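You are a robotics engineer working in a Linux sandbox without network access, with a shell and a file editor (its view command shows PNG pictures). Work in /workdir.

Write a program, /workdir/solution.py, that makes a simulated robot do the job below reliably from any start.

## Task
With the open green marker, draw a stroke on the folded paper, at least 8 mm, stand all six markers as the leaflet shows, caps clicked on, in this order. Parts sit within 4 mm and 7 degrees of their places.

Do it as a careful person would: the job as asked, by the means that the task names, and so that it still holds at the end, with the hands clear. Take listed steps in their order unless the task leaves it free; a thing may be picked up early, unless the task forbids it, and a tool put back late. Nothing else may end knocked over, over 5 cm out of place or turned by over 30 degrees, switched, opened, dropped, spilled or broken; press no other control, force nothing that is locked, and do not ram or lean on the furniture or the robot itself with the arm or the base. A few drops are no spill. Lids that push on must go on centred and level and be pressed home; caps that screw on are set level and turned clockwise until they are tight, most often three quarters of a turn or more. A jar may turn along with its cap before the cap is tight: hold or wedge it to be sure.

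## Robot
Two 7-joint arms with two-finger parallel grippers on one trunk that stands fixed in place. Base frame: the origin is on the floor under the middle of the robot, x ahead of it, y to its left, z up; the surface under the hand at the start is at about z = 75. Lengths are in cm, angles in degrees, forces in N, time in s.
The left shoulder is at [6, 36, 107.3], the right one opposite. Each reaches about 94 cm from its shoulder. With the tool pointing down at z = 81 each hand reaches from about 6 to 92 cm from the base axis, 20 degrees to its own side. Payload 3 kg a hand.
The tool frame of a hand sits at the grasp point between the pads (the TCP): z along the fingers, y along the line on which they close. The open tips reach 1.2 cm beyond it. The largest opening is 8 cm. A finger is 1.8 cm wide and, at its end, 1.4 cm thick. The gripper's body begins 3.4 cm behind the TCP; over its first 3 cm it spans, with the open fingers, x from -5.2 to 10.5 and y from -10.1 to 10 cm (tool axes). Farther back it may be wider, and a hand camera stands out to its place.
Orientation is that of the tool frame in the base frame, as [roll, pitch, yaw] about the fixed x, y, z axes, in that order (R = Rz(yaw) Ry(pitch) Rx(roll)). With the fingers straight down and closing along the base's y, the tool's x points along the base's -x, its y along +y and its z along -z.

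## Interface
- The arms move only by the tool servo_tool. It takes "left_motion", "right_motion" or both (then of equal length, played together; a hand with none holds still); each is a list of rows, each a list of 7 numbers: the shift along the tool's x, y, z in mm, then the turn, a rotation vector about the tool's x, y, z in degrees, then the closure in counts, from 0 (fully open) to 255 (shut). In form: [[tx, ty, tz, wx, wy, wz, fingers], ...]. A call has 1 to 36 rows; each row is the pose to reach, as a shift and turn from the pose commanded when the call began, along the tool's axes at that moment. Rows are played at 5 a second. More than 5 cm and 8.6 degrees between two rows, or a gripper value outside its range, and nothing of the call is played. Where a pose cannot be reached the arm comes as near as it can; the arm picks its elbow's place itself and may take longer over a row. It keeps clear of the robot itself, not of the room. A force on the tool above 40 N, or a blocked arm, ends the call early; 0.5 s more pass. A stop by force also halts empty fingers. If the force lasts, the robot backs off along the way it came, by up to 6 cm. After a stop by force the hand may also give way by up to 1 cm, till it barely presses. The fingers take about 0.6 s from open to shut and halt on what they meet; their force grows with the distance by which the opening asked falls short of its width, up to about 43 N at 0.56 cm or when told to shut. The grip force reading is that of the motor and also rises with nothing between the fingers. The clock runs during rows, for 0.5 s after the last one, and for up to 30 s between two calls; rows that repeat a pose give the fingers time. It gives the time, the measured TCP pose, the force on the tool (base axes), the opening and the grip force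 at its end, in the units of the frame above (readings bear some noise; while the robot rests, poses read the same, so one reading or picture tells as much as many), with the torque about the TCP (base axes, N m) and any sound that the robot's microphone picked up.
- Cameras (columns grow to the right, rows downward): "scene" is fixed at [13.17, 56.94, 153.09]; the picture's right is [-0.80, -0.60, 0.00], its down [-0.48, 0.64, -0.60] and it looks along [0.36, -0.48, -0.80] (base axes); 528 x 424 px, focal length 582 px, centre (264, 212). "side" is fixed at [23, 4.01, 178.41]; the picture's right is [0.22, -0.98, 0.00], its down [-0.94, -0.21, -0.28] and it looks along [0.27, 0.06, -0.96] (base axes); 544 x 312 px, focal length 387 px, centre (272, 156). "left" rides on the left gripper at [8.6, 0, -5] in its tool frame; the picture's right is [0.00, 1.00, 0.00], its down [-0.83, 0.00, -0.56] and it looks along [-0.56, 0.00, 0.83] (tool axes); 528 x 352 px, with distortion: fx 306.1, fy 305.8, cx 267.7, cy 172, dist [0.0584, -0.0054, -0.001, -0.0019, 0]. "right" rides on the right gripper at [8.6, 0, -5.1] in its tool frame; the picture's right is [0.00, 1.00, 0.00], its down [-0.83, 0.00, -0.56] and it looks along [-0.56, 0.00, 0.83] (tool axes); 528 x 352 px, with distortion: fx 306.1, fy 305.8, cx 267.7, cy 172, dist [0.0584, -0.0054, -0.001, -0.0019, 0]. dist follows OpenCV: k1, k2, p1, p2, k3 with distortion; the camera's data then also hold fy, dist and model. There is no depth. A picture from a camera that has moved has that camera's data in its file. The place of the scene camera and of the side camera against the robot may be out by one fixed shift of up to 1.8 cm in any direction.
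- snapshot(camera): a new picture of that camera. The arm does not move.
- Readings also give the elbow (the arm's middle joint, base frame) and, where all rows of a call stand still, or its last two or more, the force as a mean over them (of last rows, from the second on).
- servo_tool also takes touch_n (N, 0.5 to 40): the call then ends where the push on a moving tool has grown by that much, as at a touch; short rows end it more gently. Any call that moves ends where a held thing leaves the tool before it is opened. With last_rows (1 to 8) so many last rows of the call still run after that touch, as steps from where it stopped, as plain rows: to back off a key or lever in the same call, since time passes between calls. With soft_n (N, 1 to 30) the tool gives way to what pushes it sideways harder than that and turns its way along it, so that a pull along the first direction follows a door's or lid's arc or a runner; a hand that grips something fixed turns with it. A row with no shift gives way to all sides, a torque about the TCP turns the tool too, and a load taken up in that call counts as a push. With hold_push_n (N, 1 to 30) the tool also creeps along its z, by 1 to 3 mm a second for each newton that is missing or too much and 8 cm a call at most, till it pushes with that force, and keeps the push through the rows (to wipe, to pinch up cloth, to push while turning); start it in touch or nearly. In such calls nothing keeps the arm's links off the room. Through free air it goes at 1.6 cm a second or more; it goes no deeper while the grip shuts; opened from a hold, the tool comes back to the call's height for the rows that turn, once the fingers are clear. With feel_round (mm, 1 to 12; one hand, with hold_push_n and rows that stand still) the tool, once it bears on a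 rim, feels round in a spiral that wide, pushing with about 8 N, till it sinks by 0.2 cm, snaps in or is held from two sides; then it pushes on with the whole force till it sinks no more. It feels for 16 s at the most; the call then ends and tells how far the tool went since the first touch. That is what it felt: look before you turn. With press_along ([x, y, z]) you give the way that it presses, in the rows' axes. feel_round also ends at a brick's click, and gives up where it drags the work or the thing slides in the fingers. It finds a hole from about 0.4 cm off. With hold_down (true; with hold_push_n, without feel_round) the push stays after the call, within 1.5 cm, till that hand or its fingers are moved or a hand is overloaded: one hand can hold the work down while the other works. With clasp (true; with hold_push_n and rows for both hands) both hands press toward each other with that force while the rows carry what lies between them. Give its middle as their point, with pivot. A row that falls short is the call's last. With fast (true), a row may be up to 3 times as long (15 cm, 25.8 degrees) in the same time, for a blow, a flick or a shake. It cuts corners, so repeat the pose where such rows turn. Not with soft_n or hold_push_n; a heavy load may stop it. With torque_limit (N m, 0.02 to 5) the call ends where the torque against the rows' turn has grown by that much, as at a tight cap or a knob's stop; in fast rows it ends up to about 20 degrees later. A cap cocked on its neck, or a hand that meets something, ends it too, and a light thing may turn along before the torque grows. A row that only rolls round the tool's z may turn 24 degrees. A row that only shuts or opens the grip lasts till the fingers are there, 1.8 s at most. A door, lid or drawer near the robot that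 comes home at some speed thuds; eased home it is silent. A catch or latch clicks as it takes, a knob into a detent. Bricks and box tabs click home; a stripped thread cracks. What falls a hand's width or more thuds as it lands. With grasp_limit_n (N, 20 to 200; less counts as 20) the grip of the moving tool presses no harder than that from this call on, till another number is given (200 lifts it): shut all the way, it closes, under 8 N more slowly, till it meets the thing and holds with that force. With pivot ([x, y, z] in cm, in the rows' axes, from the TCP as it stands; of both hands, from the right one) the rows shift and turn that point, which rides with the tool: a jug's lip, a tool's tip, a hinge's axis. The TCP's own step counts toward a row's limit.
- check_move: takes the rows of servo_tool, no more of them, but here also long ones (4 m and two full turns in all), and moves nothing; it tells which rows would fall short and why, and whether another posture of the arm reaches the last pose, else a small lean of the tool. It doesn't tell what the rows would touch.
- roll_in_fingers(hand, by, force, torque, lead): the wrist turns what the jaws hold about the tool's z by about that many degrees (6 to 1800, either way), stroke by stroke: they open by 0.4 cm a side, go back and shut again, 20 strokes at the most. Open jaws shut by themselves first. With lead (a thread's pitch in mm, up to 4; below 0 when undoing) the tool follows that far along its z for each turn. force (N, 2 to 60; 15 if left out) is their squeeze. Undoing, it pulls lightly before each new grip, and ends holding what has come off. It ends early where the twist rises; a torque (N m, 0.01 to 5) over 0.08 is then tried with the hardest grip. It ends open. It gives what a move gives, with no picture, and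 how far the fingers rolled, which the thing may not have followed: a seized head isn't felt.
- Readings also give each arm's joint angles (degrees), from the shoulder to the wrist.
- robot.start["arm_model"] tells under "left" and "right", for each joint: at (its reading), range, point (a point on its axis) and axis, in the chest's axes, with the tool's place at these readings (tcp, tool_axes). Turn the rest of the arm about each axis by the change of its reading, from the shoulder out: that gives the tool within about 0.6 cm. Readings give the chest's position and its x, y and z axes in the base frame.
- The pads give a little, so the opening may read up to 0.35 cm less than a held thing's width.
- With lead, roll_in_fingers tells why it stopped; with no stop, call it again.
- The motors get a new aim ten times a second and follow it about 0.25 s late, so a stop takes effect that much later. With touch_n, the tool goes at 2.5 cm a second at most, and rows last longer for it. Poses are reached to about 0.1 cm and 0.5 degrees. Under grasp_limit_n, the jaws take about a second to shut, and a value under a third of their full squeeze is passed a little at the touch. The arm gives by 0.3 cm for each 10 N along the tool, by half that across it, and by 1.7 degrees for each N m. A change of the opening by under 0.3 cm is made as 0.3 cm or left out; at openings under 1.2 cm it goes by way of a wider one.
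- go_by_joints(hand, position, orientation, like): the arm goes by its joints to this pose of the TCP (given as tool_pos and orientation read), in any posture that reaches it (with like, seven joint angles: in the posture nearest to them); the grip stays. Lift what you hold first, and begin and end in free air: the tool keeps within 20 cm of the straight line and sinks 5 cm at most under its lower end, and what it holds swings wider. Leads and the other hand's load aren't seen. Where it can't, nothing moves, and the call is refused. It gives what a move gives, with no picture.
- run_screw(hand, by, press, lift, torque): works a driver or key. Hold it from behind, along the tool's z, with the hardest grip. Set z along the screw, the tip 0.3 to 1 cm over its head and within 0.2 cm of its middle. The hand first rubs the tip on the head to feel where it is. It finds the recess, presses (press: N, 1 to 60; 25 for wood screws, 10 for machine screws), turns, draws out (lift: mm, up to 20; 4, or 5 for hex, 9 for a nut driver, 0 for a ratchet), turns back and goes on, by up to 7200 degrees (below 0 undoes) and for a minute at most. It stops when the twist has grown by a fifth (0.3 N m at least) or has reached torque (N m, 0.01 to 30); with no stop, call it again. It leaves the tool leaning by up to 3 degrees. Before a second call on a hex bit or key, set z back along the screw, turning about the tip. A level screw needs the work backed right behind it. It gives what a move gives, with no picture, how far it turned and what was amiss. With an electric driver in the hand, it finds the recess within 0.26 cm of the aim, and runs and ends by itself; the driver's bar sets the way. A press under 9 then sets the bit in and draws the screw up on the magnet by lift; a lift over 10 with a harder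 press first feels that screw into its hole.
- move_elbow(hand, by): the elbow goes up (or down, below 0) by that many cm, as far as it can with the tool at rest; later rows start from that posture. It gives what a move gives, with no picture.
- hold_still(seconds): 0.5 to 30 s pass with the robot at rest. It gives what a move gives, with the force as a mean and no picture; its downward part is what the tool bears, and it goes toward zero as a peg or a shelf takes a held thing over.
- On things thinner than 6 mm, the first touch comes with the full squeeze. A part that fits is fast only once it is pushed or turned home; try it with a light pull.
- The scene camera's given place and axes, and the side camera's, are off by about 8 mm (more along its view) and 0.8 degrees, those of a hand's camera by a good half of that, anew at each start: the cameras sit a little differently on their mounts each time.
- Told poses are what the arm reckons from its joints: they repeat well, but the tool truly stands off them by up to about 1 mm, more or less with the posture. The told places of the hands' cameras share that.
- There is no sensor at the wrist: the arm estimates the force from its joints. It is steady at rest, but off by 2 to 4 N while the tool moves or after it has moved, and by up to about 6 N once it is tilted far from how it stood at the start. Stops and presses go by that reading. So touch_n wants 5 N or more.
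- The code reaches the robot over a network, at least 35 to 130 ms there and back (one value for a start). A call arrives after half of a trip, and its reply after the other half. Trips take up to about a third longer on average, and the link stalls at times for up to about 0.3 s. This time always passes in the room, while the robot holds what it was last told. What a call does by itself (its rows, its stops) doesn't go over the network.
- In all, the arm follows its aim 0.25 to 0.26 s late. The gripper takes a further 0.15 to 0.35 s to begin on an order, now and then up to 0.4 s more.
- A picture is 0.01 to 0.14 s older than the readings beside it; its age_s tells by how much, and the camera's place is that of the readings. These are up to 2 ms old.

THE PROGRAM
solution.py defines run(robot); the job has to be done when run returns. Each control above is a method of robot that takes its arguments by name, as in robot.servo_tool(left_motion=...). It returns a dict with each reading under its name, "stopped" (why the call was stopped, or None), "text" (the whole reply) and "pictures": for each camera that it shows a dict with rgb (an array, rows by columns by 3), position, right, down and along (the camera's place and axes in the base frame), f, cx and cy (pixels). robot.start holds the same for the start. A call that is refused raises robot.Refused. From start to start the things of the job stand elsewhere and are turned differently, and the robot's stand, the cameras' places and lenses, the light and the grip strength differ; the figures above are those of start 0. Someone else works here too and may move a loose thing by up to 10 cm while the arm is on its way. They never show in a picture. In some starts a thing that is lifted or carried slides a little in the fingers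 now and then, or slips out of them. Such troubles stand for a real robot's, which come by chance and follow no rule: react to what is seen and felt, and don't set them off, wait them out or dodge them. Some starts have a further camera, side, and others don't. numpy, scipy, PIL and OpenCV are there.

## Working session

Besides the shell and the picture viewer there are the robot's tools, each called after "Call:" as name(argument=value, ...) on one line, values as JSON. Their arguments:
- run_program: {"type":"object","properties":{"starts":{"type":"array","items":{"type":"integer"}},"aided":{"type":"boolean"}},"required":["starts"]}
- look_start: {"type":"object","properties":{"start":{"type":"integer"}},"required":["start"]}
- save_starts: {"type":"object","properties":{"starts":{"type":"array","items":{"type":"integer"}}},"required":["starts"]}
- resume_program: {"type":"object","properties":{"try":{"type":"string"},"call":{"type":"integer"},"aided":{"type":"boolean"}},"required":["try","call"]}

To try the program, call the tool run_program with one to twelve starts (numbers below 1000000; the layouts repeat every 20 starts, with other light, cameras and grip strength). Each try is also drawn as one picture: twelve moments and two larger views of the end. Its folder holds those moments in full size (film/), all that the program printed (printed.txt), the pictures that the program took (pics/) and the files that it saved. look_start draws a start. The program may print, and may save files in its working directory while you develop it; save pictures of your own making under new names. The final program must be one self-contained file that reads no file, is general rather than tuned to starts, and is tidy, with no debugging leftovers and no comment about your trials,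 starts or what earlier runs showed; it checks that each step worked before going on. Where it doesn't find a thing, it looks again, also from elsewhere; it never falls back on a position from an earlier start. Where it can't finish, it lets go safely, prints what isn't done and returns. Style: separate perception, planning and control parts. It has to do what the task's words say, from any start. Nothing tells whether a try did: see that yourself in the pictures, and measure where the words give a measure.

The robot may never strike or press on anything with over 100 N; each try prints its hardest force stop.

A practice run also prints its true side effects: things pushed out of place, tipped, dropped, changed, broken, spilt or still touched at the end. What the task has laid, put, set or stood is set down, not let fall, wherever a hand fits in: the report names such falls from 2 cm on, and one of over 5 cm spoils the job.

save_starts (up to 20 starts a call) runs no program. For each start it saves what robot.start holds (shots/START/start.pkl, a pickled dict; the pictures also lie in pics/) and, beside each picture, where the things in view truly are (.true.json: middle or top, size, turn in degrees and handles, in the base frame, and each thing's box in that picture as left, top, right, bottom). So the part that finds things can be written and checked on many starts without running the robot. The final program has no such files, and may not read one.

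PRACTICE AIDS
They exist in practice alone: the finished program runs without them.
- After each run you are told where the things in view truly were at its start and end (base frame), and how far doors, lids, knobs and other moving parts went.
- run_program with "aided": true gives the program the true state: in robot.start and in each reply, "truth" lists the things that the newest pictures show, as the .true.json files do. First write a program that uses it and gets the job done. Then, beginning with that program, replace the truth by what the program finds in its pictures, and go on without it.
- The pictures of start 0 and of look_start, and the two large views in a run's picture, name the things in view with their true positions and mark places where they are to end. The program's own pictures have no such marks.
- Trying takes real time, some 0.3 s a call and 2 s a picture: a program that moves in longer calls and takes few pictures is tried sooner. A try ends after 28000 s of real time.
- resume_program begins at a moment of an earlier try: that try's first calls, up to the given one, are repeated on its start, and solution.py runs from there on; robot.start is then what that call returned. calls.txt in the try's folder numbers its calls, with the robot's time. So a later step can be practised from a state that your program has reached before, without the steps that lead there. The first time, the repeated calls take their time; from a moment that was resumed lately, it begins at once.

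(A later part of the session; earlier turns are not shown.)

```bash
cd /workdir; cat src/45_observe.py
```

```text
# ======================================================================================
# Looking round: brings the cameras to their views and keeps the world up to date
# ======================================================================================

class Observer:
    """A part is worth a closer look, or counts as found, where LIKELY or FOUND of its outline shows.

    Caps are looked at from the RANGES in turn, as the hand's shadow falls elsewhere from each.
    """
    LIKELY = 0.38
    FOUND = 0.5
    RANGES = (17, 24, 30)

    def __init__(self, robot, mover, world):
        self.robot = robot
        self.mover = mover
        self.arms = mover.arms
        self.world = world
        self.mounts = {hand: [inverse(self.arms.pose(hand)) @ told_pose(robot.start["pictures"][hand])] for hand in HANDS}
        self.cameras = {hand: Camera(self.mounts[hand][0]) for hand in HANDS}
        self.loose = {}
        self.sureness = {}
        self.lost = {}
        self.laid = {}
        self.ranges = self.RANGES

    def snap(self, hand):
        self.arms.settle()
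        data = self.robot.snapshot(camera=hand)["pictures"][hand]
        self.mounts[hand].append(inverse(self.arms.pose(hand)) @ told_pose(data))
        mean = np.mean(self.mounts[hand], axis=0)
        self.cameras[hand].mount = pose_of(mean[:3, 3], Rotation.from_matrix(mean[:3, :3]).as_matrix())
        return Picture(data, self.cameras[hand], self.arms.opening(hand))

    def view(self, hand, target, options, solids=()):
        """A picture of the target from the first (distance, yaw, slant) that is free, or None."""
        camera, planner = self.cameras[hand], self.mover.planner
        for option in options:
            pose = camera.tool_for_view(target, *option)
            if (planner.hand_gap(pose, planner.shape(hand))[0] > 0.7
                    and in_sight((pose @ camera.mount)[:3, 3], target - 0.7 * UP, solids) and self.mover.go(hand, pose)):
                return self.snap(hand)
        return None

    def overview(self, hand, target, distance=36):
        return self.view(hand, target, [(distance, 0, 5), (distance + 5, 0, 18), (distance, 0, -15), (distance, 180, 10)])

    # ---- The stand ----

    def survey(self):
        """Finds the stand and the leaflet, and the true places of both hand cameras."""
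        world = self.world
        self.find_stand("left")
        world.board = world.stand.board
        behind = apply(world.stand.pose, [10, 6, -5])
        picture = self.view("left", behind, [(d, world.stand.yaw, slant) for d in (44, 50) for slant in (30, 15)])
        series = {}
        for hand in ("right", "left"):
            world.leaflet = (picture and spot_leaflet(picture, world.stand)
                             or leaflet_room(world.stand.pose @ pose_of([8, 0, -5]), 90))
            series[hand] = self.calibrate(hand) or self.calibrate(hand)
            if not series[hand]:
                raise Setback("the %s camera could not be calibrated" % hand)
        fixes, stand, error = calibrate(world.stand, *series.values())
        if error < 0.1:
            self.move_stand(stand)
            for hand, fix in zip(series, fixes):
                self.cameras[hand].fix = fix
        world.board = world.stand.board
        world.floor = world.board[2, 3]

    def find_stand(self, hand):
        world = self.world
        height = world.floor + 2 * STAND_HALF[2]
        places = [(60, 0), (70, 0), (48, 0), (62, -20), (62, 20)]
        for x, y in ([world.stand.pose[:2, 3]] if world.stand else []) + places:
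            picture = self.view(hand, np.array([x, y, height]), [(42, 0, 20), (42, 0, 35)])
            stand = picture and spot_stand(picture, height)
            if stand:
                self.move_stand(stand)
                return picture
        raise Setback("the stand was not found")

    def move_stand(self, stand):
        """Takes a new place of the stand, and with it of all that stands in it."""
        for name, part in self.world.parts.items():
            if name not in self.loose:
                self.world.parts[name] = part.moved(stand.pose @ inverse(self.world.stand.pose))
        self.world.stand = stand

    def calibrate(self, hand):
        """Fits a camera and the stand to views from all round. Returns the sightings, or None."""
        camera, pictures = self.cameras[hand], [self.find_stand(hand)]
        stand = self.world.stand
        for distance, yaw, slant in ((26, -110, 20), (25, -60, 35), (24, 0, 45), (22, 0, 10), (25, 50, 25),
                                     (26, 100, 5), (26, 170, -20), (28, 180, -50)):
            options = [(distance + more, stand.yaw + yaw * SIDE[hand], slant) for more in (0, 6)]
            pictures.append(self.view(hand, apply(stand.pose, [-1, 0, 0]), options))
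        pictures = [picture for picture in pictures if picture]
        for slack in (1.8, 0.5):
            sightings = [(picture, sight_dots(picture, stand, slack=slack)) for picture in pictures]
            sightings = [sighting for sighting in sightings if len(sighting[1]) >= 3]
            if len(sightings) < max(4, len(pictures) - 4 * slack):
                return None
            (fix,), stand, error = calibrate(stand, sightings)
            if error > 0.15 * slack:
                return None
            camera.fix = fix
            camera.cast = colour_cast([picture for picture, _ in sightings], stand)
        self.move_stand(stand)
        return sightings

    def stand_drift(self, pictures):
        """The small change that fits the stand to the pictures. None if they do not show it where it was."""
        change = stand_change(pictures, self.world.stand, self.hiding())
        return change if change is not None and norm(change * [1, 1, 1, 0.15]) < 0.4 else None

    def measure_stand(self, hand):
        """Finds the stand anew and measures it from three sides."""
        world, pictures = self.world, [self.find_stand(hand)]
        for yaw in (-40, 40):
            options = [(distance, world.stand.yaw + yaw, slant) for distance in (28, 35, 42) for slant in (20, 5)]
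            pictures += filter(None, [self.view(hand, world.stand.pose[:3, 3], options)])
        change = stand_change(pictures, world.stand, self.hiding())
        if change is None:
            raise Setback("the stand could not be measured")
        self.move_stand(nudged(world.stand, change))

    def hiding(self, without=()):
        """The parts, loose or held, as things that may be in a camera's way."""
        parts = [part for name, part in self.world.parts.items() if name not in without]
        parts += [held.moved(self.arms.pose(hand)) for hand, held in self.arms.held.items() if held]
        return [part.solid for part in parts]

    def see_standing(self, marker, pictures):
        """Whether the pictures show a marker standing in its hole; notes how it leans."""
        marker, share = fit_standing(pictures, marker, self.world.stand, self.world.solids([marker.name]) + self.hiding([marker.name]))
        if share > self.FOUND:
            self.world.parts[marker.name] = marker
        return share > self.FOUND

    def see_place(self, part, pictures):
        """Whether the pictures show the place of a part where it was: the stand, or for a cap its marker."""
        drift = self.stand_drift(pictures)
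        if drift is not None:
            self.move_stand(nudged(self.world.stand, drift * [0.25, 0.25, 0, 0.15]))
        standing = part.kind == "cap" and self.see_standing(self.world.parts[part.colour + " marker"], pictures)
        return standing or drift is not None

    def confirm_standing(self, marker):
        """Looks from the front, and if need be from both sides, whether a marker stands in its hole."""
        for yaw in (0, -35, 35):
            options = [(distance, self.world.stand.yaw + yaw, slant) for distance in (22, 28) for slant in (50, 35)]
            picture = self.view(nearer_hand(marker.centre), marker.at(CAP_SEAT), options)
            if picture and self.see_standing(marker, [picture]):
                return True
        return False

    # ---- The paper ----

    def find_paper(self, hand):
        """Finds the paper, and makes sure of the stand behind it."""
        world = self.world
        for x, y in ((-7, 0), (-5, 10), (-5, -10), (-14, 0)):
            picture = self.overview(hand, apply(world.board, [x, y * SIDE[hand], 0]))
            world.paper = picture and spot_paper(picture, world.floor, world.solids())
            if world.paper:
                if self.stand_drift([picture]) is None:
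                    self.measure_stand(hand)
                return
        raise Setback("the paper was not found")

    # ---- Markers and caps ----

    def around(self, name):
        """The solids round a part. A cap of its colour does not count, as it may be a marker's own end."""
        return self.world.solids([name, self.loose[name][1] + " cap"])

    def spot(self, picture, name):
        found = spot_parts(picture, *self.loose[name], self.world.floor, self.around(name), name in self.lost)
        return [(part, share) for part, share in found if self.world.near_board(part.centre)]

    def update_loose(self, picture):
        """Notes where the loose parts in a picture lie now, unless they were seen better elsewhere."""
        for name in self.loose:
            known, solids = self.world.parts.get(name), self.around(name)
            if known is None:
                self.sureness[name] = 0.0
            elif picture.shows(known.spine, solids).mean() > 0.8:
                self.sureness[name] = fit_resting([picture], [known], self.world.floor, solids, reach=0.2)[1]
            found = self.spot(picture, name)
            if found and found[0][1] > max(0.62, self.sureness[name] + 0.05):
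                self.note(found[0][0])
                self.sureness[name] = found[0][1]

    def note(self, part):
        world = self.world
        if part.kind != "cap":
            raised = part.lowest > world.floor + 0.25
            world.cradles.setdefault(part.name, cradle_under(part, world.floor) if raised else [])
            cap = world.parts.get(part.colour + " cap")
            if cap and part.solid.distance(cap.centre) < 0.2:
                del world.parts[cap.name]
        world.parts[part.name] = part

    def find(self, name):
        """Finds a loose part and measures it from close by."""
        world = self.world
        places = [apply(world.board, [x, y, 1]) for x, y in
                  ((2, 26), (2, -26), (-2, 0), (14, 0), (-9, 20), (-9, -20), (12, 24), (12, -24), (2, 45), (2, -45))]
        hint = world.parts[name].centre if name in world.parts else self.lost.get(name)
        if hint is not None:
            places = [hint] + sorted(places, key=lambda place: norm(place - hint))
        for place in places:
            picture = self.overview(nearer_hand(place), place)
            if picture is None:
                continue
            self.update_loose(picture)
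            found, refuted = self.spot(picture, name), []
            for guess, share in sorted(found, key=lambda f: hint is not None and norm(f[0].centre - hint) > 2):
                if share > self.LIKELY and all(norm(guess.centre - spot) > 2 for spot in refuted):
                    part = self.inspect(guess, picture)
                    if part:
                        return part
                    refuted.append(guess.centre)
        raise Setback("the %s was not found" % name)

    def inspect(self, guess, overview):
        """Measures a supposed part from several sides. None if it is no such part."""
        world, hand = self.world, nearer_hand(guess.centre)
        solids, yaw = self.around(guess.name), heading(guess.axis)
        self.note(guess)
        pictures = []
        for side in (-1, 1):
            if guess.kind == "cap":
                across = (yaw + 180) % 180 - 90
                options = [(distance, across + about, side * sense * slant) for distance in self.ranges
                           for slant in (20, 8) for about, sense in ((0, 1), (40, 1), (-40, 1), (180, -1))]
                pictures.append(self.view(hand, guess.centre, options, solids))
            else:
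                options = [(distance, about, 8) for distance in (20, 28) for about in (0, 90, 180)]
                pictures.append(self.view(hand, guess.centre + 7 * side * level(yaw + 90), options))
        pictures = [picture for picture in pictures if picture] + [overview] * (guess.kind == "cap")
        part, share = fit_loose(pictures, guess, world.floor, solids) if pictures else (guess, 0)
        if part.kind == "cap" and share > self.LIKELY:
            part, share = self.orient_cap(hand, part, pictures, solids)
        if share < self.FOUND:
            del world.parts[guess.name]
            self.ranges = self.ranges[1:] + self.ranges[:1]
            return None
        world.parts[part.name], self.ranges = part, self.RANGES
        return part

    def orient_cap(self, hand, cap, pictures, solids):
        """Looks at a cap from both ends to tell which is open. Returns it and the share of its outline found."""
        self.world.parts[cap.name] = cap
        lying = not cap.upright
        for end, about in ((cap.foot, 0), (cap.top, 180)) if lying else ((cap.centre + UP, 0),):
            options = [(distance, heading(cap.axis) * lying + about + aside, slant)
                       for distance, slant in ((12, 56), (12, 47), (14, 40), (20, 38), (24, 22))[2 * (not lying):]
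                       for aside in ((0, 20, -20) if lying else (0, 60, -60, 120, -120, 180))]
            pictures += filter(None, [self.view(hand, end, options, solids)])
        if len(pictures) < 3:
            return cap, 0.0
        cap, _ = fit_resting(pictures, scattered(cap), self.world.floor, solids, 0.5, 0.3)
        votes = sum(hollowness(picture, cap, solids) for picture in pictures)
        laid = self.laid.get(cap.name)
        if laid and norm(laid.centre - cap.centre) < 1.5:
            votes += 1.5 * laid.axis @ cap.axis
        cap = replace(cap, axis=cap.axis if votes >= 0 else -cap.axis)
        return fit_resting(pictures, [cap], self.world.floor, solids, 0.5, 0.2)

    # ---- Parts in the fingers ----

    def check_hold(self, hand):
        """Looks at a held part with the hand's own camera. Returns the picture and whether the part may have slid."""
        picture = self.snap(hand)
        held = self.arms.held[hand]
        if self.arms.is_empty(hand):
            raise Setback("the %s slipped out of the fingers" % held.name)
        if abs(held.axis[1]) > 0.7:
            return picture, False
        seen, share = fit_held(picture, picture.tool, held, (1.0, 0.02, 0.3 if held.kind == "cap" else 15.0))
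        ray = unit(held.top - picture.camera.mount[:3, 3])
        slid = share > self.LIKELY and norm(np.cross(seen.top - held.top, ray)) > 0.13
        LOG("  own", seen, norm(np.cross(seen.top - held.top, ray)), slid)
        if slid:
            self.arms.held[hand] = seen
        return picture, slid or share <= self.LIKELY

    def measure_hold(self, hand):
        """Sees from the side, with the other hand, how a held part leans, and then where it is.

        Returns the pictures, that of the hand's own camera first.
        """
        arms, world = self.arms, self.world
        own, _ = self.check_hold(hand)
        tool, held = arms.pose(hand), arms.held[hand]
        yaw = heading(tool[:3, 1] * tool[1, 1] * SIDE[hand])
        options = [(distance, yaw + aside, slant) for distance in (29, 36) for slant in (72, 60) for aside in (0, -20, 20)]
        side = self.view(OTHER[hand], apply(tool, held.centre), options, world.solids())
        if side is None:
            return [own]
        solids = world.solids() + hand_outline(tool, arms.opening(hand))
        held, share = fit_held(side, tool, held, (1.0, 0.5, 15.0), solids)
        if share < 0.8:
            found = search_held([own, side], tool, arms.held[hand], solids)
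            found, its_share = fit_held(side, tool, found, (1.0, 0.5, 15.0), solids)
            if its_share > max(0.65, share + 0.1) and (share < 0.6 or norm(found.foot - held.foot) > 0.8):
                held, share = found, its_share
        LOG("  side", held)
        if share > self.FOUND:
            seen, share = fit_held(own, own.tool, held, (0.1, 0.1, 0.05))
            arms.held[hand] = seen if share > self.LIKELY and norm(seen.centre - held.centre) < 0.4 else held
        return [own, side]
```

```bash
cd /workdir; cat src/30_plan.py; cat src/10_common.py
```

```text
# ======================================================================================
# Planning
# ======================================================================================

FREE_AIR = 1.5
MOST_STRAIN = 7.5


def box_points(low, high, step):
    """Points on the faces of a box."""
    ticks = [np.linspace(a, b, max(2, int(np.ceil((b - a) / step)) + 1)) for a, b in zip(low, high)]
    grid = np.stack(np.meshgrid(*ticks, indexing="ij"), -1).reshape(-1, 3)
    return grid[(np.isclose(grid, low) | np.isclose(grid, high)).any(1)]


def balls(points, radius):
    points = np.asarray(points, float)
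    return np.column_stack([points, np.full(len(points), radius)])


PALM = np.vstack([
    balls(box_points([-1.8, -10.0, -11.5], [1.8, 10.0, -3.7], 1.7), 0.6),
    balls(box_points([-5.2, -1.8, -9.0], [-2.8, 1.8, -4.9], 1.8), 0.4),
    balls([[9.5, 0, -6.9]], 2.7),
    balls([[4.0, 0, -9.4], [6.2, 0, -8.6]], 1.3),
    balls([[0, 0, -14.5], [0, 0, -20.0], [0, 0, -25.0]], 5.6),
    balls([[0, 6.5, -14.0], [0, -6.5, -13.0]], 3.8)])
FINGER = np.vstack([
    balls(box_points([-0.9, 0.0, -0.9], [0.9, 1.4, FINGER_REACH], 1.0), 0.0),
    balls([[x, y, z] for x in (-0.8, 0.8) for y, z in ((1.7, -1.9), (2.3, -2.9))], 0.3)])


def hand_balls(opening, held=None):
    """The hand, and what it holds, as balls in the tool frame."""
    finger = FINGER + [0, opening / 2, 0, 0]
    found = [PALM, finger, finger * [1, -1, 1, 1]]
    if held is not None:
        found.append(balls(held.at(np.linspace(0.6, held.length - 0.7, int(held.length))), RADIUS))
    return np.vstack(found)


class Kinematics:
    """Forward and inverse kinematics of one arm, for many postures at once."""
    LEVER = 25.0

    def __init__(self, model, chest):
        self.rest = np.array(model["at"], float)
        self.low, self.high = np.array(model["range"], float).T
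        self.points = apply(chest, model["point"])
        self.axes = unit(np.array(model["axis"]) @ chest[:3, :3].T)
        rotation = Rotation.from_matrix(np.array(model["tool_axes"]).T).as_matrix()
        self.tool = chest @ pose_of(model["tcp"], rotation)
        self.cross = np.array([np.cross(np.eye(3), a) for a in self.axes])

    def forward(self, q):
        """Tool poses, and a point on and the direction of each joint's axis."""
        by = np.radians(np.atleast_2d(q) - self.rest)[..., None, None]
        turns = np.eye(3) + np.sin(by) * self.cross + (1 - np.cos(by)) * (self.cross @ self.cross)
        links = np.tile(np.eye(4), turns.shape[:2] + (1, 1))
        links[..., :3, :3] = turns
        links[..., :3, 3] = self.points - np.einsum("njab,jb->nja", turns, self.points)
        for j in range(1, 7):
            links[:, j] = links[:, j - 1] @ links[:, j]
        points = np.einsum("njab,jb->nja", links[..., :3, :3], self.points) + links[..., :3, 3]
        return links[:, 6] @ self.tool, points, np.einsum("njab,jb->nja", links[..., :3, :3], self.axes)

    def jacobian(self, q):
        tools, points, axes = self.forward(q)
        columns = np.concatenate([np.cross(axes, tools[:, None, :3, 3] - points), self.LEVER * axes], -1)
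        return tools, columns.transpose(0, 2, 1)

    def solve(self, poses, q, rounds=15, relax=0, rows=6):
        """Damped least squares from q. In the first `relax` rounds the joints leave their limits."""
        q = np.array(np.atleast_2d(q), float)
        for k in range(rounds):
            tools, jac = self.jacobian(q)
            twist = Rotation.from_matrix(poses[..., :3, :3] @ tools[:, :3, :3].transpose(0, 2, 1))
            error = np.hstack([poses[..., :3, 3] - tools[:, :3, 3], self.LEVER * twist.as_rotvec()])
            error, jac = error[:, :rows], jac[:, :rows]
            miss = np.linalg.norm(error, axis=1)
            if k >= relax and miss.max() < 0.02:
                break
            drift = -0.5 * ((2 * q - self.low - self.high) / (self.high - self.low)) ** 5 * (k < relax)
            wanted = error * (12 / np.maximum(miss, 12))[:, None] - np.einsum("nij,nj->ni", jac, drift)
            gram = jac @ jac.transpose(0, 2, 1) + np.eye(rows) * (0.2 + np.minimum(miss, 10))[:, None, None]
            step = np.einsum("nij,ni->nj", jac, np.linalg.solve(gram, wanted[..., None])[..., 0]) + drift
            q = np.clip(q + np.degrees(step), self.low + 4, self.high - 4)
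        return q, miss < 0.06

    def strain(self, q):
        """How awkward postures are: near a joint's limit, near a singularity, or with a low elbow."""
        q = np.atleast_2d(q)
        room = np.minimum(q - self.low, self.high - q)
        weakest = np.linalg.svd(self.jacobian(q)[1], compute_uv=False)[:, -1]
        elbow = self.forward(q)[1][:, 3, 2] - self.points[0, 2]
        return (4 * (np.maximum(0, 1 - room / 25) ** 2).sum(1) + 6 * np.maximum(0, 1 - weakest / 7) ** 2
                + 2 * np.maximum(0, 1 - elbow / 14) ** 2 + (q[:, 2] / 100) ** 2 + (q[:, 0] / 140) ** 2)


class Planner:
    """Finds clear postures and ways for the arms. `state` tells where they are and what they hold."""

    def __init__(self, start, world, state):
        chest = pose_of(start["chest position"], Rotation.from_matrix(np.array(start["chest axes"]).T).as_matrix())
        self.arms = {hand: Kinematics(start["arm_model"][hand], chest) for hand in HANDS}
        self.world = world
        self.state = state
        self.random = np.random.default_rng(0)

    def shape(self, hand):
        return hand_balls(self.state.opening(hand), self.state.held[hand])

    def arm_solids(self, hand):
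        tools, points, _ = self.arms[hand].forward(self.state.joints(hand))
        tool, points = tools[0], points[0]
        found = [rod(points[0] - 30 * UP, points[0], 11), rod(points[0], points[3], 11), rod(points[3], points[4], 11),
                 rod(apply(tool, [0, 0, -26]), apply(tool, [0, 0, -14]), 7),
                 Solid(tool @ pose_of([0, 0, -8]), np.array([2, 10, 4]), 1.5),
                 Solid(tool @ pose_of([3, 0, -7]), np.array([8, 1.5, 2]), 1.5),
                 Solid(tool @ pose_of([0, 0, -1]), np.array([1, 2 + self.state.opening(hand) / 2, 2]), 1.5)]
        if self.state.held[hand] is not None:
            held = self.state.held[hand].moved(tool)
            found.append(rod(held.foot, held.top, 2))
        return found

    def gap(self, centres, radii, solids, floor):
        """The least room round each set of balls."""
        least = (centres[..., 2] - radii - floor).min(-1)
        middle = centres.mean((0, 1))
        spread = (np.linalg.norm(centres - middle, axis=-1) + radii).max()
        for solid in solids + self.world.fence():
            if solid.distance(middle) < spread + 4:
                least = np.minimum(least, (solid.distance(centres) - radii).min(-1))
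        return least

    def hand_gap(self, poses, shape, without=(), floor=None, more=()):
        poses = np.reshape(poses, (-1, 4, 4))
        centres = shape[:, :3] @ poses[:, :3, :3].transpose(0, 2, 1) + poses[:, None, :3, 3]
        return self.gap(centres, shape[:, 3], self.world.solids(without) + list(more),
                        self.world.floor if floor is None else floor)

    def arm_gap(self, hand, q, more=()):
        tools, points, axes = self.arms[hand].forward(q)
        elbow, wrist = points[:, 3], points[:, 4]
        back = axes[:, 4] * np.sign(np.einsum("ni,ni->n", axes[:, 4], elbow - wrist))[:, None]
        centres = np.stack([elbow, wrist + 28 * back, wrist + 19 * back, wrist]
                           + [wrist + k * back + s * axes[:, 5] for k in (0, 9) for s in (-7.5, 7.5)], 1)
        radii = np.array([12, 8, 9, 7, 6.5, 6.5, 6, 6])
        room = self.gap(centres, radii, self.world.solids() + list(more), self.world.floor)
        trunk = rod(self.arms[hand].points[0] - 30 * UP, self.arms[hand].points[0], 11)
        rim = np.array([[11, 0, -7, 1], [0, 10, -7, 1], [0, -10, -7, 1], [-5, 0, -7, 1], [0, 0, -29, 1]])
        own = trunk.distance(np.einsum("nij,kj->nki", tools[:, :3], rim)).min(1) - 2
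        return np.minimum(room, np.minimum(own, trunk.distance(wrist) - 8))

    def room(self, hand, q, shape):
        other = self.arm_solids(OTHER[hand])
        return np.minimum(self.arm_gap(hand, q, other),
                          self.hand_gap(self.arms[hand].forward(q)[0], shape, more=other))

    def posture(self, hand, poses, near=None, more=()):
        """The best posture at the first pose from which the arm can go on through the others.

        Returns its cost and its joint angles, or None.
        """
        arm = self.arms[hand]
        near = self.state.joints(hand) if near is None else near
        spread = self.random.uniform(-1, 1, (28, 7)) * [55, 30, 45, 20, 140, 50, 150]
        seeds = np.vstack([near, near + spread[:5] * 0.3, [15, 25, 0, 125, 0, 60, -45] + spread[5:]])
        first, good = arm.solve(poses[0], seeds, rounds=45, relax=28)
        first = q = first[good]
        cost = np.zeros(len(q))
        for pose in poses:
            if not len(q):
                return None
            before = q
            q, good = arm.solve(pose, q)
            good &= (self.arm_gap(hand, q, more) > 0.5) & (np.abs(q - before).max(1) < 60)
            cost = np.maximum(cost, arm.strain(q))
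            first, q, cost = first[good], q[good], cost[good]
        if not len(q):
            return None
        cost = cost + np.linalg.norm((first - near) * [1, 1, 1, 1, 0.8, 0.8, 0.4], axis=1) / 200
        return float(cost.min()), first[np.argmin(cost)]

    def route(self, hand, goal):
        """Postures that lead to the goal by straight, clear joint moves; a load stays low and over the board."""
        arm, shape = self.arms[hand], self.shape(hand)
        ends = np.array([self.state.joints(hand), goal])
        a, b = arm.forward(ends)[0][:, :3, 3]
        need = min(FREE_AIR, self.room(hand, ends, shape).min()) - 0.4
        stray, nearest = 12.0, 0.0
        if self.state.held[hand] is not None:
            stray, nearest = 4.0, min(a[0], b[0], self.world.board[0, 3] - BOARD_HALF[0] + 6)
        count = int(np.clip(np.abs(ends[1] - ends[0]).max() / 5 + norm(b - a) / 2.5, 6, 60))
        t = np.linspace(0, 1, count)[:, None]
        hump = np.minimum(1, 5 * np.minimum(t, 1 - t))
        for back, rise in ((0, 0), (0, 4), (7, 3), (0, 9), (8, 9), (0, 15), (10, 15), (-8, 12), (5, 24)):
            line = np.tile(np.eye(4), (count, 1, 1))
            line[:, :3, 3] = a + t * (b - a) + hump * [-back, 0, rise]
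            line[:, 0, 3] = np.maximum(line[:, 0, 3], nearest)
            path = arm.solve(line, ends[0] + t * (ends[1] - ends[0]), rows=3)[0]
            path[[0, -1]] = ends
            if self.room(hand, path, shape).min() >= need and np.abs(np.diff(path, axis=0)).max() < 35:
                return self.shorten(hand, path, shape, need, stray)
        return None

    def shorten(self, hand, path, shape, need, stray):
        arm = self.arms[hand]
        line = arm.forward(path)[0][:, :3, 3]
        stops, i = [], 0
        while i < len(path) - 1:
            j = len(path) - 1
            while j > i + 1:
                cut = np.linspace(path[i], path[j], j - i + 1)
                at = arm.forward(cut)[0][:, :3, 3]
                if (np.linalg.norm(at - line[i:j + 1], axis=1).max() < stray
                        and at[:, 2].min() > min(at[0, 2], at[-1, 2]) - 3
                        and self.room(hand, cut, shape).min() >= need):
                    break
                j = i + max(1, int((j - i) * 0.7))
            stops.append(path[j])
            i = j
        return stops

    def headroom(self, pose, shape):
        """How far the hand has to rise from a pose to be in free air, or None if that way is blocked."""
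        rises = np.arange(0.0, 22.0, 1.5)
        gaps = self.hand_gap([shifted(pose, r * UP) for r in rises], shape)
        free = np.flatnonzero(gaps >= FREE_AIR + 0.5)
        if not len(free) or gaps[:free[0] + 1].min() < min(0.3, gaps[0] - 0.1):
            return None
        return rises[free[0]]

    def approach(self, hand, poses, shape, more=(), lift=0.0):
        """The way down to the first pose from `lift` over free air: its cost, first posture and height."""
        rise = self.headroom(poses[0], shape)
        found = rise is not None and self.posture(hand, [shifted(poses[0], (rise + lift) * UP), *poses], more=more)
        return (*found, rise + lift) if found and found[0] < MOST_STRAIN else None
"""Draws a stroke with the green marker, stands the six markers behind their dots and caps them.

Lengths are in cm, angles in degrees, forces in N. A pose is a 4 x 4 matrix in the base frame.
The parts are: geometry and sizes, perception, planning, control, and the job itself.
"""
import itertools
import re
import warnings
from dataclasses import dataclass, field, replace

import cv2
import numpy as np
from scipy.ndimage import gaussian_filter1d, grey_opening, uniform_filter1d
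from scipy.optimize import least_squares
from scipy.spatial.transform import Rotation

# ======================================================================================
# Geometry and sizes
# ======================================================================================

HANDS = ("left", "right")
SIDE = {"left": 1.0, "right": -1.0}
OTHER = {"left": "right", "right": "left"}
COLOURS = ("black", "blue", "red", "green", "orange", "purple")
UP = np.array([0.0, 0.0, 1.0])

STAND_HALF = np.array([3.5, 14.0, 2.1])
HOLE_PITCH = 4.5
HOLE_OFFSET = 0.6
HOLE_DEPTH = 3.0
DOT_OFFSET = -2.0
DOT_RADIUS = 0.7
CAP_SEAT = 11.1
BOARD_HALF = np.array([16.0, 38.0])
BOARD_THICKNESS = 0.9
BOARD_OFFSET = -9.0
PAPER_SIZE = (12.4, 7.4)
PAPER_THICKNESS = 0.15
LEAFLET_WIDTH = 42.0
LEAFLET_LEAN = 19.0
LENGTH = {"open": 13.8, "capped": 14.5, "cap": 3.4}
RADIUS = 0.8
FINGER_REACH = 1.1
FINGER_WIDTH = 1.8
FULL_OPENING = 8.0
CAMERA_PLACE = (8.6, 0.0, -5.0)


def unit(v):
    v = np.asarray(v, float)
    return v / np.maximum(np.linalg.norm(v, axis=-1, keepdims=True), 1e-9)


def norm(v):
    return float(np.linalg.norm(v))


def angle_between(a, b):
    return float(np.degrees(np.arccos(np.clip(unit(a) @ unit(b), -1, 1))))


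def heading(v):
    return float(np.degrees(np.arctan2(v[1], v[0])))


def turn(axis, degrees):
    return Rotation.from_rotvec(unit(axis) * degrees, degrees=True).as_matrix()


def level(yaw):
    """The level unit vector with that heading."""
    return np.array([np.cos(np.radians(yaw)), np.sin(np.radians(yaw)), 0.0])


def swing(a, b):
    """The smallest rotation that takes direction a to direction b."""
    return turn(np.cross(a, b), angle_between(a, b))


def axes_along(axis):
    """A rotation whose third column is the given direction."""
    side = unit(np.cross(axis, np.eye(3)[np.argmin(np.abs(axis))]))
    return np.column_stack([side, np.cross(axis, side), axis])


def pose_of(position, rotation=None):
    pose = np.eye(4)
    pose[:3, 3] = position
    if rotation is not None:
        pose[:3, :3] = rotation
    return pose


def inverse(pose):
    return pose_of(-pose[:3, :3].T @ pose[:3, 3], pose[:3, :3].T)


def apply(pose, points):
    return np.asarray(points, float) @ pose[:3, :3].T + pose[:3, 3]


def shifted(pose, by):
    return pose_of(pose[:3, 3] + by, pose[:3, :3])


def nearer_hand(point):
    return "left" if point[1] >= 0 else "right"


def tool_rotation(yaw, tilt=0.0):
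    """Fingers down with the camera looking toward yaw; tilt swings the fingers that way too."""
    return turn(UP, yaw) @ turn([0, 1, 0], -tilt) @ np.diag([-1.0, 1.0, -1.0])


@dataclass(frozen=True, eq=False)
class Part:
    """A marker or a cap. Its axis runs from the end that goes down to the end that stays up."""
    kind: str
    colour: str
    centre: np.ndarray
    axis: np.ndarray

    @property
    def name(self):
        return self.colour + (" cap" if self.kind == "cap" else " marker")

    @property
    def length(self):
        return LENGTH[self.kind]

    @property
    def upright(self):
        return abs(self.axis[2]) > 0.7

    @property
    def foot(self):
        return self.at(0.0)

    @property
    def top(self):
        return self.at(self.length)

    @property
    def spine(self):
        return self.at(np.linspace(0.5, self.length - 0.5, 3 + int(self.length)))

    @property
    def solid(self):
        return rod(self.at(0.5), self.at(self.length - 0.5), RADIUS)

    @property
    def lowest(self):
        rise = abs(self.axis[2])
        return self.centre[2] - rise * self.length / 2 - RADIUS * np.sqrt(max(0, 1 - rise ** 2))

    def at(self, distance):
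        """The point on the axis at that distance from the foot."""
        return self.centre + np.multiply.outer(distance - self.length / 2, self.axis)

    def moved(self, pose):
        return replace(self, centre=apply(pose, self.centre), axis=pose[:3, :3] @ self.axis)


def with_cap(marker):
    return replace(marker, kind="capped", centre=marker.at(LENGTH["capped"] / 2))


@dataclass(frozen=True, eq=False)
class Stand:
    """The pose lies in the middle of the top face; its x points from the dots to the holes."""
    pose: np.ndarray
    order: tuple

    def spot(self, colour, offset):
        return apply(self.pose, [offset, (2.5 - self.order.index(colour)) * HOLE_PITCH, 0.0])

    def dot(self, colour):
        return self.spot(colour, DOT_OFFSET)

    def hole(self, colour):
        return self.spot(colour, HOLE_OFFSET)

    @property
    def yaw(self):
        return heading(self.pose[:3, 0])

    @property
    def board(self):
        """The middle of the board's top face, as long as the stand has not been moved on it."""
        return self.pose @ pose_of([BOARD_OFFSET, 0, -2 * STAND_HALF[2]])


@dataclass(frozen=True, eq=False)
class Paper:
    """The pose's x runs along the long side. `paleness` lies between that of the paper and the board."""
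    pose: np.ndarray
    paleness: float

    def distance(self, points):
        return Solid(self.pose, np.array([*PAPER_SIZE, 0]) / 2).distance(points)


@dataclass(frozen=True, eq=False)
class Solid:
    """A box with rounded edges."""
    pose: np.ndarray
    half: np.ndarray
    radius: float = 0.0

    def distance(self, points):
        out = np.abs((points - self.pose[:3, 3]) @ self.pose[:3, :3]) - self.half
        inside = np.minimum(np.maximum(np.maximum(out[..., 0], out[..., 1]), out[..., 2]), 0)
        out = np.maximum(out, 0)
        return np.sqrt(np.einsum("...i,...i", out, out)) + inside - self.radius


def rod(a, b, radius):
    return Solid(pose_of((a + b) / 2, axes_along(unit(b - a))), np.array([0, 0, norm(b - a) / 2]), radius)


def cradle_under(marker, floor):
    """The two saddles on which a marker lies, each a base between two cheeks."""
    frame = pose_of([*marker.foot[:2], floor], turn(UP, heading(marker.axis)))
    return [Solid(frame @ pose_of([x, y, height]), np.array([0.45, width, height])) for x in (2.5, 9.5)
            for y, width, height in ((-1.1, 0.15, 0.85), (0, 1.1, 0.35), (1.1, 0.15, 0.85))]


@dataclass
class World:
    """What is known of the work place."""
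    floor: float = 76.0
    board: np.ndarray = None
    stand: Stand = None
    leaflet: Solid = None
    paper: Paper = None
    cradles: dict = field(default_factory=dict)
    parts: dict = field(default_factory=dict)

    def solids(self, without=()):
        found = [part.solid for name, part in self.parts.items() if name not in without]
        if self.stand is not None:
            found.append(Solid(shifted(self.stand.pose, -UP * STAND_HALF[2]), STAND_HALF))
        if self.leaflet is not None:
            found.append(self.leaflet)
        return sum(self.cradles.values(), found)

    def fence(self):
        """The room beside and behind the board that the arms leave to furniture and other things."""
        if self.board is None:
            return []
        return [Solid(self.board @ pose_of([*(BOARD_HALF + margin + 100) * way, 0]), np.array([100, 100, height]))
                for way, margin, height in (((0, -1), 12, 13), ((0, 1), 12, 13), ((1, 0), 24, 18), ((1, 0), 34, 100))]

    def near_board(self, point):
        x, y, _ = apply(inverse(self.board), point)
        return -BOARD_HALF[0] - 4 < x < BOARD_HALF[0] + 14 and abs(y) < BOARD_HALF[1] + 6.5


class Setback(Exception):
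    """A step did not work and has to be begun again."""
```

```bash
cd /workdir; cat dev/hook.py dev/faults.py dev/rep.py dev/lib.py dev/build.sh; ls runs/019_start63
```

```text
import pickle,traceback,time,sys
np.set_printoptions(precision=2,suppress=True,linewidth=200)
_S=dict(t=0,n=0,truth={},pics=[],f=None,job=None)
def _fmt(a):
    if isinstance(a,Part):return '<%s %s %s>'%(a.name,a.centre,a.axis.round(3).tolist())
    if isinstance(a,(float,np.floating)):return '%.2f'%a
    if isinstance(a,(tuple,list)):return '('+' '.join(map(_fmt,a))+')'
    if isinstance(a,Grasp):return 'G(%s open %.1f cost %.1f)'%(_fmt(a.held),a.opening,a.cost)
    return str(a)
def LOG(*a):
    _S['f'].write('%4d %6.1f p%d '%(_S['n'],_S['t'],len(_S['pics'])-1)+' '.join(map(_fmt,a))+'\n');_S['f'].flush()
def _true(name):
    for n,t in _S['truth'].items():
        if n.endswith(name):return t
class _R:
    def __init__(s,r):s._r=r;s.start=r.start;s.Refused=r.Refused
    def __getattr__(s,k):
        def call(**kw):
            _S['n']+=1
            try:r=getattr(s._r,k)(**kw)
            except s.Refused as e:LOG('REFUSED',k,e);raise
            _S['t']=r.get('t',_S['t'])
            for t in r.get('truth',[]):t['n']=_S['n'];_S['truth'][t['name']]=t
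            extra=[l for l in r['text'].split('\n') if l.strip() and not l.startswith(('stops so far','left_','right_','t:','chest','left joints allow','right joints allow'))]
            if k!='snapshot' and (r.get('stopped') or extra):LOG('  ..',k,'|'.join(extra)[:200] or r.get('stopped'))
            return r
        return call
def _wrap(cls,name,after=None,before=None):
    f=getattr(cls,name)
    def g(self,*a,**k):
        if before:before(self,*a)
        try:r=f(self,*a,**k)
        except Setback as e:
            if not hasattr(e,'seen'):e.seen=1;LOG('SETBACK',name,e)
            raise
        if after:after(self,r,*a)
        return r
    setattr(cls,name,g)
def _snap(self,P,hand):
    _S['pics'].append(dict(n=_S['n'],cam=hand,pic=dict(rgb=P.rgb.astype('uint8'),position=P.told[:3,3],right=P.told[:3,0],down=P.told[:3,1],along=P.told[:3,2],f=P.focal[0],fy=P.focal[1],cx=P.middle[0],cy=P.middle[1],dist=P.lens),
      opening=P.opening,tool=self.arms.pose(hand),truth={k:v for k,v in _S['truth'].items()},name='/'.join(x.name for x in traceback.extract_stack()[:-2] if x.name not in('g','run','<module>','main','<listcomp>','<genexpr>'))[-60:],
      held=self.arms.held[hand] and dict(vars(self.arms.held[hand])),parts={n:dict(vars(p)) for n,p in self.world.parts.items()},stand=self.world.stand and self.world.stand.pose,floor=self.world.floor,leaflet=self.world.leaflet and dict(vars(self.world.leaflet)),board=self.world.board,paper=self.world.paper and dict(vars(self.world.paper)),cradles={n:[dict(vars(x)) for x in c] for n,c in self.world.cradles.items()},joints={h:self.arms.joints(h) for h in HANDS}))
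def _cmp(p):
    t=_true(p.name)
    if not t:return ''
    return 'err %s tilt %.1f/%s yaw %.0f/%s%s'%(p.centre-t['centre'],angle_between(p.axis,UP),t['tilt'],heading(p.axis),t['yaw']+90,'' if _S['n']-t['n']<2 else ' (old)')
_wrap(Observer,'snap',_snap)
_wrap(Observer,'inspect',lambda s,r,g,o:LOG('inspect',g,'->',r,r and _cmp(r)))
_wrap(Observer,'calibrate',lambda s,r,h:LOG('calibrate',h,bool(r),s.world.stand.pose[:3,3],s.world.stand.yaw,s.cameras[h].fix[:3,3],s.cameras[h].cast))
def _hold(s,r,h,*a):
    p=s.arms.held[h];LOG('hold',p.name,p.centre,'lean %.1f side %.1f'%(np.degrees(np.arctan2(-p.axis[2],p.axis[0])),np.degrees(p.axis[1])),'w',s.arms.opening(h),_cmp(p.moved(r[0].tool)))
_wrap(Observer,'check_hold',_hold)
_wrap(Observer,'measure_hold',_hold)
_wrap(Observer,'see_standing',lambda s,r,m,p:LOG('standing',r,s.world.parts.get(m.name),_true(m.name) and _true(m.name)['centre']))
_wrap(Arms,'shift',lambda s,r,h,*a:sys._getframe(2).f_code.co_name=='press' and LOG('   F',s.force(h),s.pose(h)[:3,3]))
for _n in('find','find_paper','find_stand'):_wrap(Observer,_n,None,lambda s,*a,_n=_n:LOG('>',_n,*a))
for _n in [k for k in vars(Job) if callable(getattr(Job,k)) and k in('make_room','take','lay_down','draw','stand_marker','put_cap','press_home','bring','insert','check_caps')]:_wrap(Job,_n,None,lambda s,*a,_n=_n:LOG('>',_n,*a))
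_wrap(Job,'__init__',lambda s,r,*a:_S.update(job=s))
def _fn(name,show):
    f=globals()[name]
    def g(*a,**k):
        r=f(*a,**k);LOG('   ',name,show(r));return r
    globals()[name]=g
for _n in('fit_held','fit_loose','fit_standing'):_fn(_n,lambda r:r[1])
for _n in('hollowness','is_paper','stroke_length','stand_change'):_fn(_n,lambda r:r)
_run=run
def run(robot):
    _S['f']=open('debug.txt','w');t0=time.time()
    for t in robot.start.get('truth',[]):t['n']=0;_S['truth'][t['name']]=t
    try:_run(_R(robot))
    except Exception:LOG(traceback.format_exc());print(traceback.format_exc()[-250:])
    LOG('end real',time.time()-t0)
    pickle.dump(dict(start={k:v for k,v in robot.start.items() if k!='pictures'},pics=_S['pics'],cams={h:dict(vars(c)) for h,c in _S['job'].observer.cameras.items()}),open('log2.pkl','wb'))
_F=dict(rng=None,drops=0,stand=None,brings=0,paper=0,part=0)
def _finit(s,r,robot):
    g=_F['rng']=np.random.default_rng(int(abs(robot.start['left_tool_pos'][0])*1000));_F['stand']=int(g.integers(1,12))
_wrap(Job,'__init__',_finit)
def _drop(s,r,hand,*a):
    if r and s.held[hand] is not None and _F['drops']<2 and _F['rng'].random()<(.17 if s.held[hand].kind=='cap' else .04):
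        _F['drops']+=1;LOG('FAULT drop',s.held[hand].moved(s.pose(hand)))
        s.robot.servo_tool(**{hand+'_motion':[[0]*6+[100]]*6});s.note(s.robot.servo_tool(**{hand+'_motion':[[0]*6+[255]]*2}))
        raise Setback('fault')
_wrap(Arms,'swing_to',_drop)
def _off(lo,hi):return level(_F['rng'].uniform(0,360))*_F['rng'].uniform(lo,hi)
def _fstand(s,*a):
    _F['brings']+=1
    if _F['brings']==_F['stand']:o=_off(2,7);LOG('FAULT stand',o);s.observer.move_stand(nudged(s.world.stand,[*o,_F['rng'].uniform(-6,6)]))
_wrap(Job,'bring',None,_fstand)
def _fpaper(s,r,h):
    if not _F['paper']:_F["paper"]=1;o=level(_F["rng"].uniform(-70,70))*_F["rng"].uniform(2,9);LOG('FAULT paper',o);s.world.paper=replace(s.world.paper,pose=shifted(s.world.paper.pose,o))
_wrap(Observer,'find_paper',_fpaper)
_find=Observer.find
def _ffind(s,name):
    p=_find(s,name)
    if _F['part']<1 and _F['rng'].random()<.15:_F['part']+=1;o=_off(.5,4);LOG('FAULT part',name,o);p=s.world.parts[name]=p.moved(pose_of(o))
    return p
Observer.find=_ffind
def _fslide(s,r,part,hand,*a):
    g=_F['rng'];h=s.arms.held[hand]
    if g.random()<.3:
        w=(g.uniform(-.6,.6),g.uniform(-25,25)) if h.kind=='cap' else (g.uniform(-2.5,2.5),g.uniform(-15,15))
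        LOG('FAULT slide',h.name,w);s.arms.held[hand]=slipped(h,*w)
_wrap(Job,'take',_fslide)
import sys,re,glob
import numpy as np
for r in sorted(sum([glob.glob(f'/workdir/runs/{a}*') for a in sys.argv[1:]],[])):
    T=open(r+'/debug.txt').read().split('\n');print('==',r.split('/')[-1],T[-2][-20:])
    g=lambda pat:[m for l in T for m in re.findall(pat,l)]
    print(' stroke',g(r'stroke_length (\S+)'),'loose',' '.join(g(r'fit_loose 0?(\S+)')),'| pre',' '.join(g(r' pre .*\] 0?(\S+)')))
    print(' standing',' '.join(g(r'fit_standing 0?(\S+)')),'| slid',' '.join(a[:3]+b[0]+c for a,b,c in g(r'own <(\w+) (\w+).*> 0?(\S+) True')))
    print(' hollow',' '.join('%.1f'%float(x) for x in g(r'hollowness (\S+)') if float(x)))
    F=[];last=None
    for i,l in enumerate(T):
        if 'heard' in l:F.append(l.split('heard:')[1].strip()+':'+(re.findall(r'F \[.*? *(\S+) *\]',T[i+1]) or ['-'])[0])
    print(' heard',' '.join(F),'| in',' '.join(b+('' if a=='0 0 0' else '*') for a,b in g(r' in \((.*?)\) (\S+)')),'| touches',len(g('changed by as much as was asked')),'| find_stand',len(g('> find_stand')),'lay',len(g('> lay_down')))
    for l in T:
        if re.search('FAULT|SETBACK|REFUSED|Traceback|Error|press_home',l) or ('  ..' in l and 'as much as was asked' not in l and 'snap' not in l):print('  ',l[:210])
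import glob,pickle,sys,time
from PIL import Image
for _f in sorted(glob.glob('/workdir/src/*.py')): exec(compile(open(_f).read(),_f,'exec'))
np.set_printoptions(precision=2,suppress=True,linewidth=200)
def load(f):
    L=pickle.load(open(f,'rb'));cams={}
    for h in HANDS:
        M=np.mean([inverse(d['tool'])@told_pose(d['pic']) for d in L if d['cam']==h],0)
        cams[h]=Camera(pose_of(M[:3,3],Rotation.from_matrix(M[:3,:3]).as_matrix()))
    for d in L:d['P']=Picture(d['pic'],cams[d['cam']],d['opening'])
    return L,cams
def cal(L,cams,v=0):
    S={}
    for h in HANDS:
        st=spot_stand([d for d in L if d['cam']==h][0]['P'],80.1)
        ds=[d for d in L if d['cam']==h and d['name'][:3] in('cal','ove')]
        s=[(d['P'],sight_dots(d['P'],st,slack=1.8)) for d in ds]
        cams[h].fix,st,e=calibrate(st,[x for x in s if len(x[1])>=3]);cams[h].cast=colour_cast([d['P'] for d in ds],st)
        n=[len(x[1]) for x in s]
        s=[(d['P'],sight_dots(d['P'],st)) for d in ds]
        cams[h].fix,st,e=calibrate(st,[x for x in s if len(x[1])>=3]);S[h]=st
        if v:print(h,st.order==COLOURS,''.join(map(str,n)),''.join(str(len(x[1])) for x in s),'err %.3f'%e,st.pose[:3,3]-L[0]['truth']['marker stand']['centre']-[0,0,2.1],round(st.yaw,2),cams[h].fix[:3,3],Rotation.from_matrix(cams[h].fix[:3,:3]).as_rotvec(degrees=True),cams[h].cast)
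    return S
def tparts(T):
    o={}
    for n,t in T.items():
        w=n.split()
        if w[0] in('open','capped','loose'):
            p=Part({'loose':'cap'}.get(w[0],w[0]),w[1],np.array(t['centre']),level(t['yaw']+90) if t['tilt']>45 else UP);o[p.name]=p
    return o
def overlay(P,part,solids=(),size=300,gain=None,pad=14):
    pts,pix,nrm=outline(P,part,solids)
    if not len(pix):return np.zeros((size,size,3),'uint8')
    c=(pix.min(0)+pix.max(0))/2;h=np.ptp(pix,axis=0).max()/2+pad;k=size/2/h
    im=cv2.warpAffine(P.rgb,np.array([[k,0,size/2-k*c[0]],[0,k,size/2-k*c[1]]]),(size,size),flags=cv2.INTER_CUBIC)
    im=np.ascontiguousarray((255*(im.clip(0)/np.percentile(im,99)).clip(0,1)**.7).astype('uint8'))
    for p in pix:cv2.circle(im,tuple(((p-c)*k+size/2).round().astype(int).tolist()),1 if size>350 else 0,(255,255,0),-1)
    return im
def sheet(ims,out='/tmp/a.png',cols=6):
    ims=list(ims)+[ims[0]*0]*(-len(ims)%cols)
    Image.fromarray(np.vstack([np.hstack(ims[i:i+cols]) for i in range(0,len(ims),cols)])).save(out)
def label(im,t):
    cv2.putText(im,t,(3,12),0,.4,(0,255,255),1);return im
def load2(r):
    D=pickle.load(open(f'/workdir/runs/{r}/log2.pkl','rb'));cams={h:Camera(**c) for h,c in D['cams'].items()}
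    for d in D['pics']:
        d['P']=Picture(d['pic'],cams[d['cam']],d['opening']);d['held']=d['held'] and Part(**d['held']);d['parts']={n:Part(**p) for n,p in d['parts'].items()}
        d['W']=World(floor=d['floor'],stand=None if d['stand'] is None else Stand(d['stand'],COLOURS),parts=d['parts'])
        if 'leaflet' in d:
            W=d['W'];W.leaflet=d['leaflet'] and Solid(**d['leaflet']);W.board=d['board'];W.paper=d['paper'] and Paper(**d['paper']);W.cradles={n:[Solid(**x) for x in c] for n,c in d['cradles'].items()};d['start']=D['start']
    return D['pics']
class St:
    held={h:None for h in HANDS}
    def __init__(s,j=None):s.j=j
    def joints(s,h):return s.j[h] if s.j else np.array([0,-10,0,125,0,60,0.])
    def opening(s,h):return 8.
def show(P,part=None,k=1,solids=(),barrel=True,reach=.1):
    im=cv2.resize(P.rgb,None,fx=k,fy=k,interpolation=cv2.INTER_CUBIC);im=np.ascontiguousarray((255*(im.clip(0)/np.percentile(im,99)).clip(0,1)**.7).astype('uint8'))
    if part is not None:
        pts,pix,nrm=outline(P,part,solids);t=edge_equations(P,part,solids,reach)
        for p,n,r in zip(pix,nrm,t):
            cv2.circle(im,tuple(((p+.5)*k-.5).round().astype(int).tolist()),1 if k>1.5 else 0,(255,255,0),-1)
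            if r[7] and k>1.5:cv2.circle(im,tuple(((p+r[6]*n+.5)*k-.5).round().astype(int).tolist()),1,(255,0,255),-1)
    return im
#!/bin/bash
cd /workdir
python3 - "$@" <<'P'
import glob,sys
parts=[open(f).read().strip('\n') for f in sorted(glob.glob('src/*.py'))+sys.argv[1:]]
open('solution.py','w').write('\n\n\n'.join(parts)+'\n')
P
python3 -c "import ast;ast.parse(open('/workdir/solution.py').read())" && wc -l solution.py
calls.txt
debug.txt
film
film.png
log2.pkl
pics
printed.txt
solution.py
```

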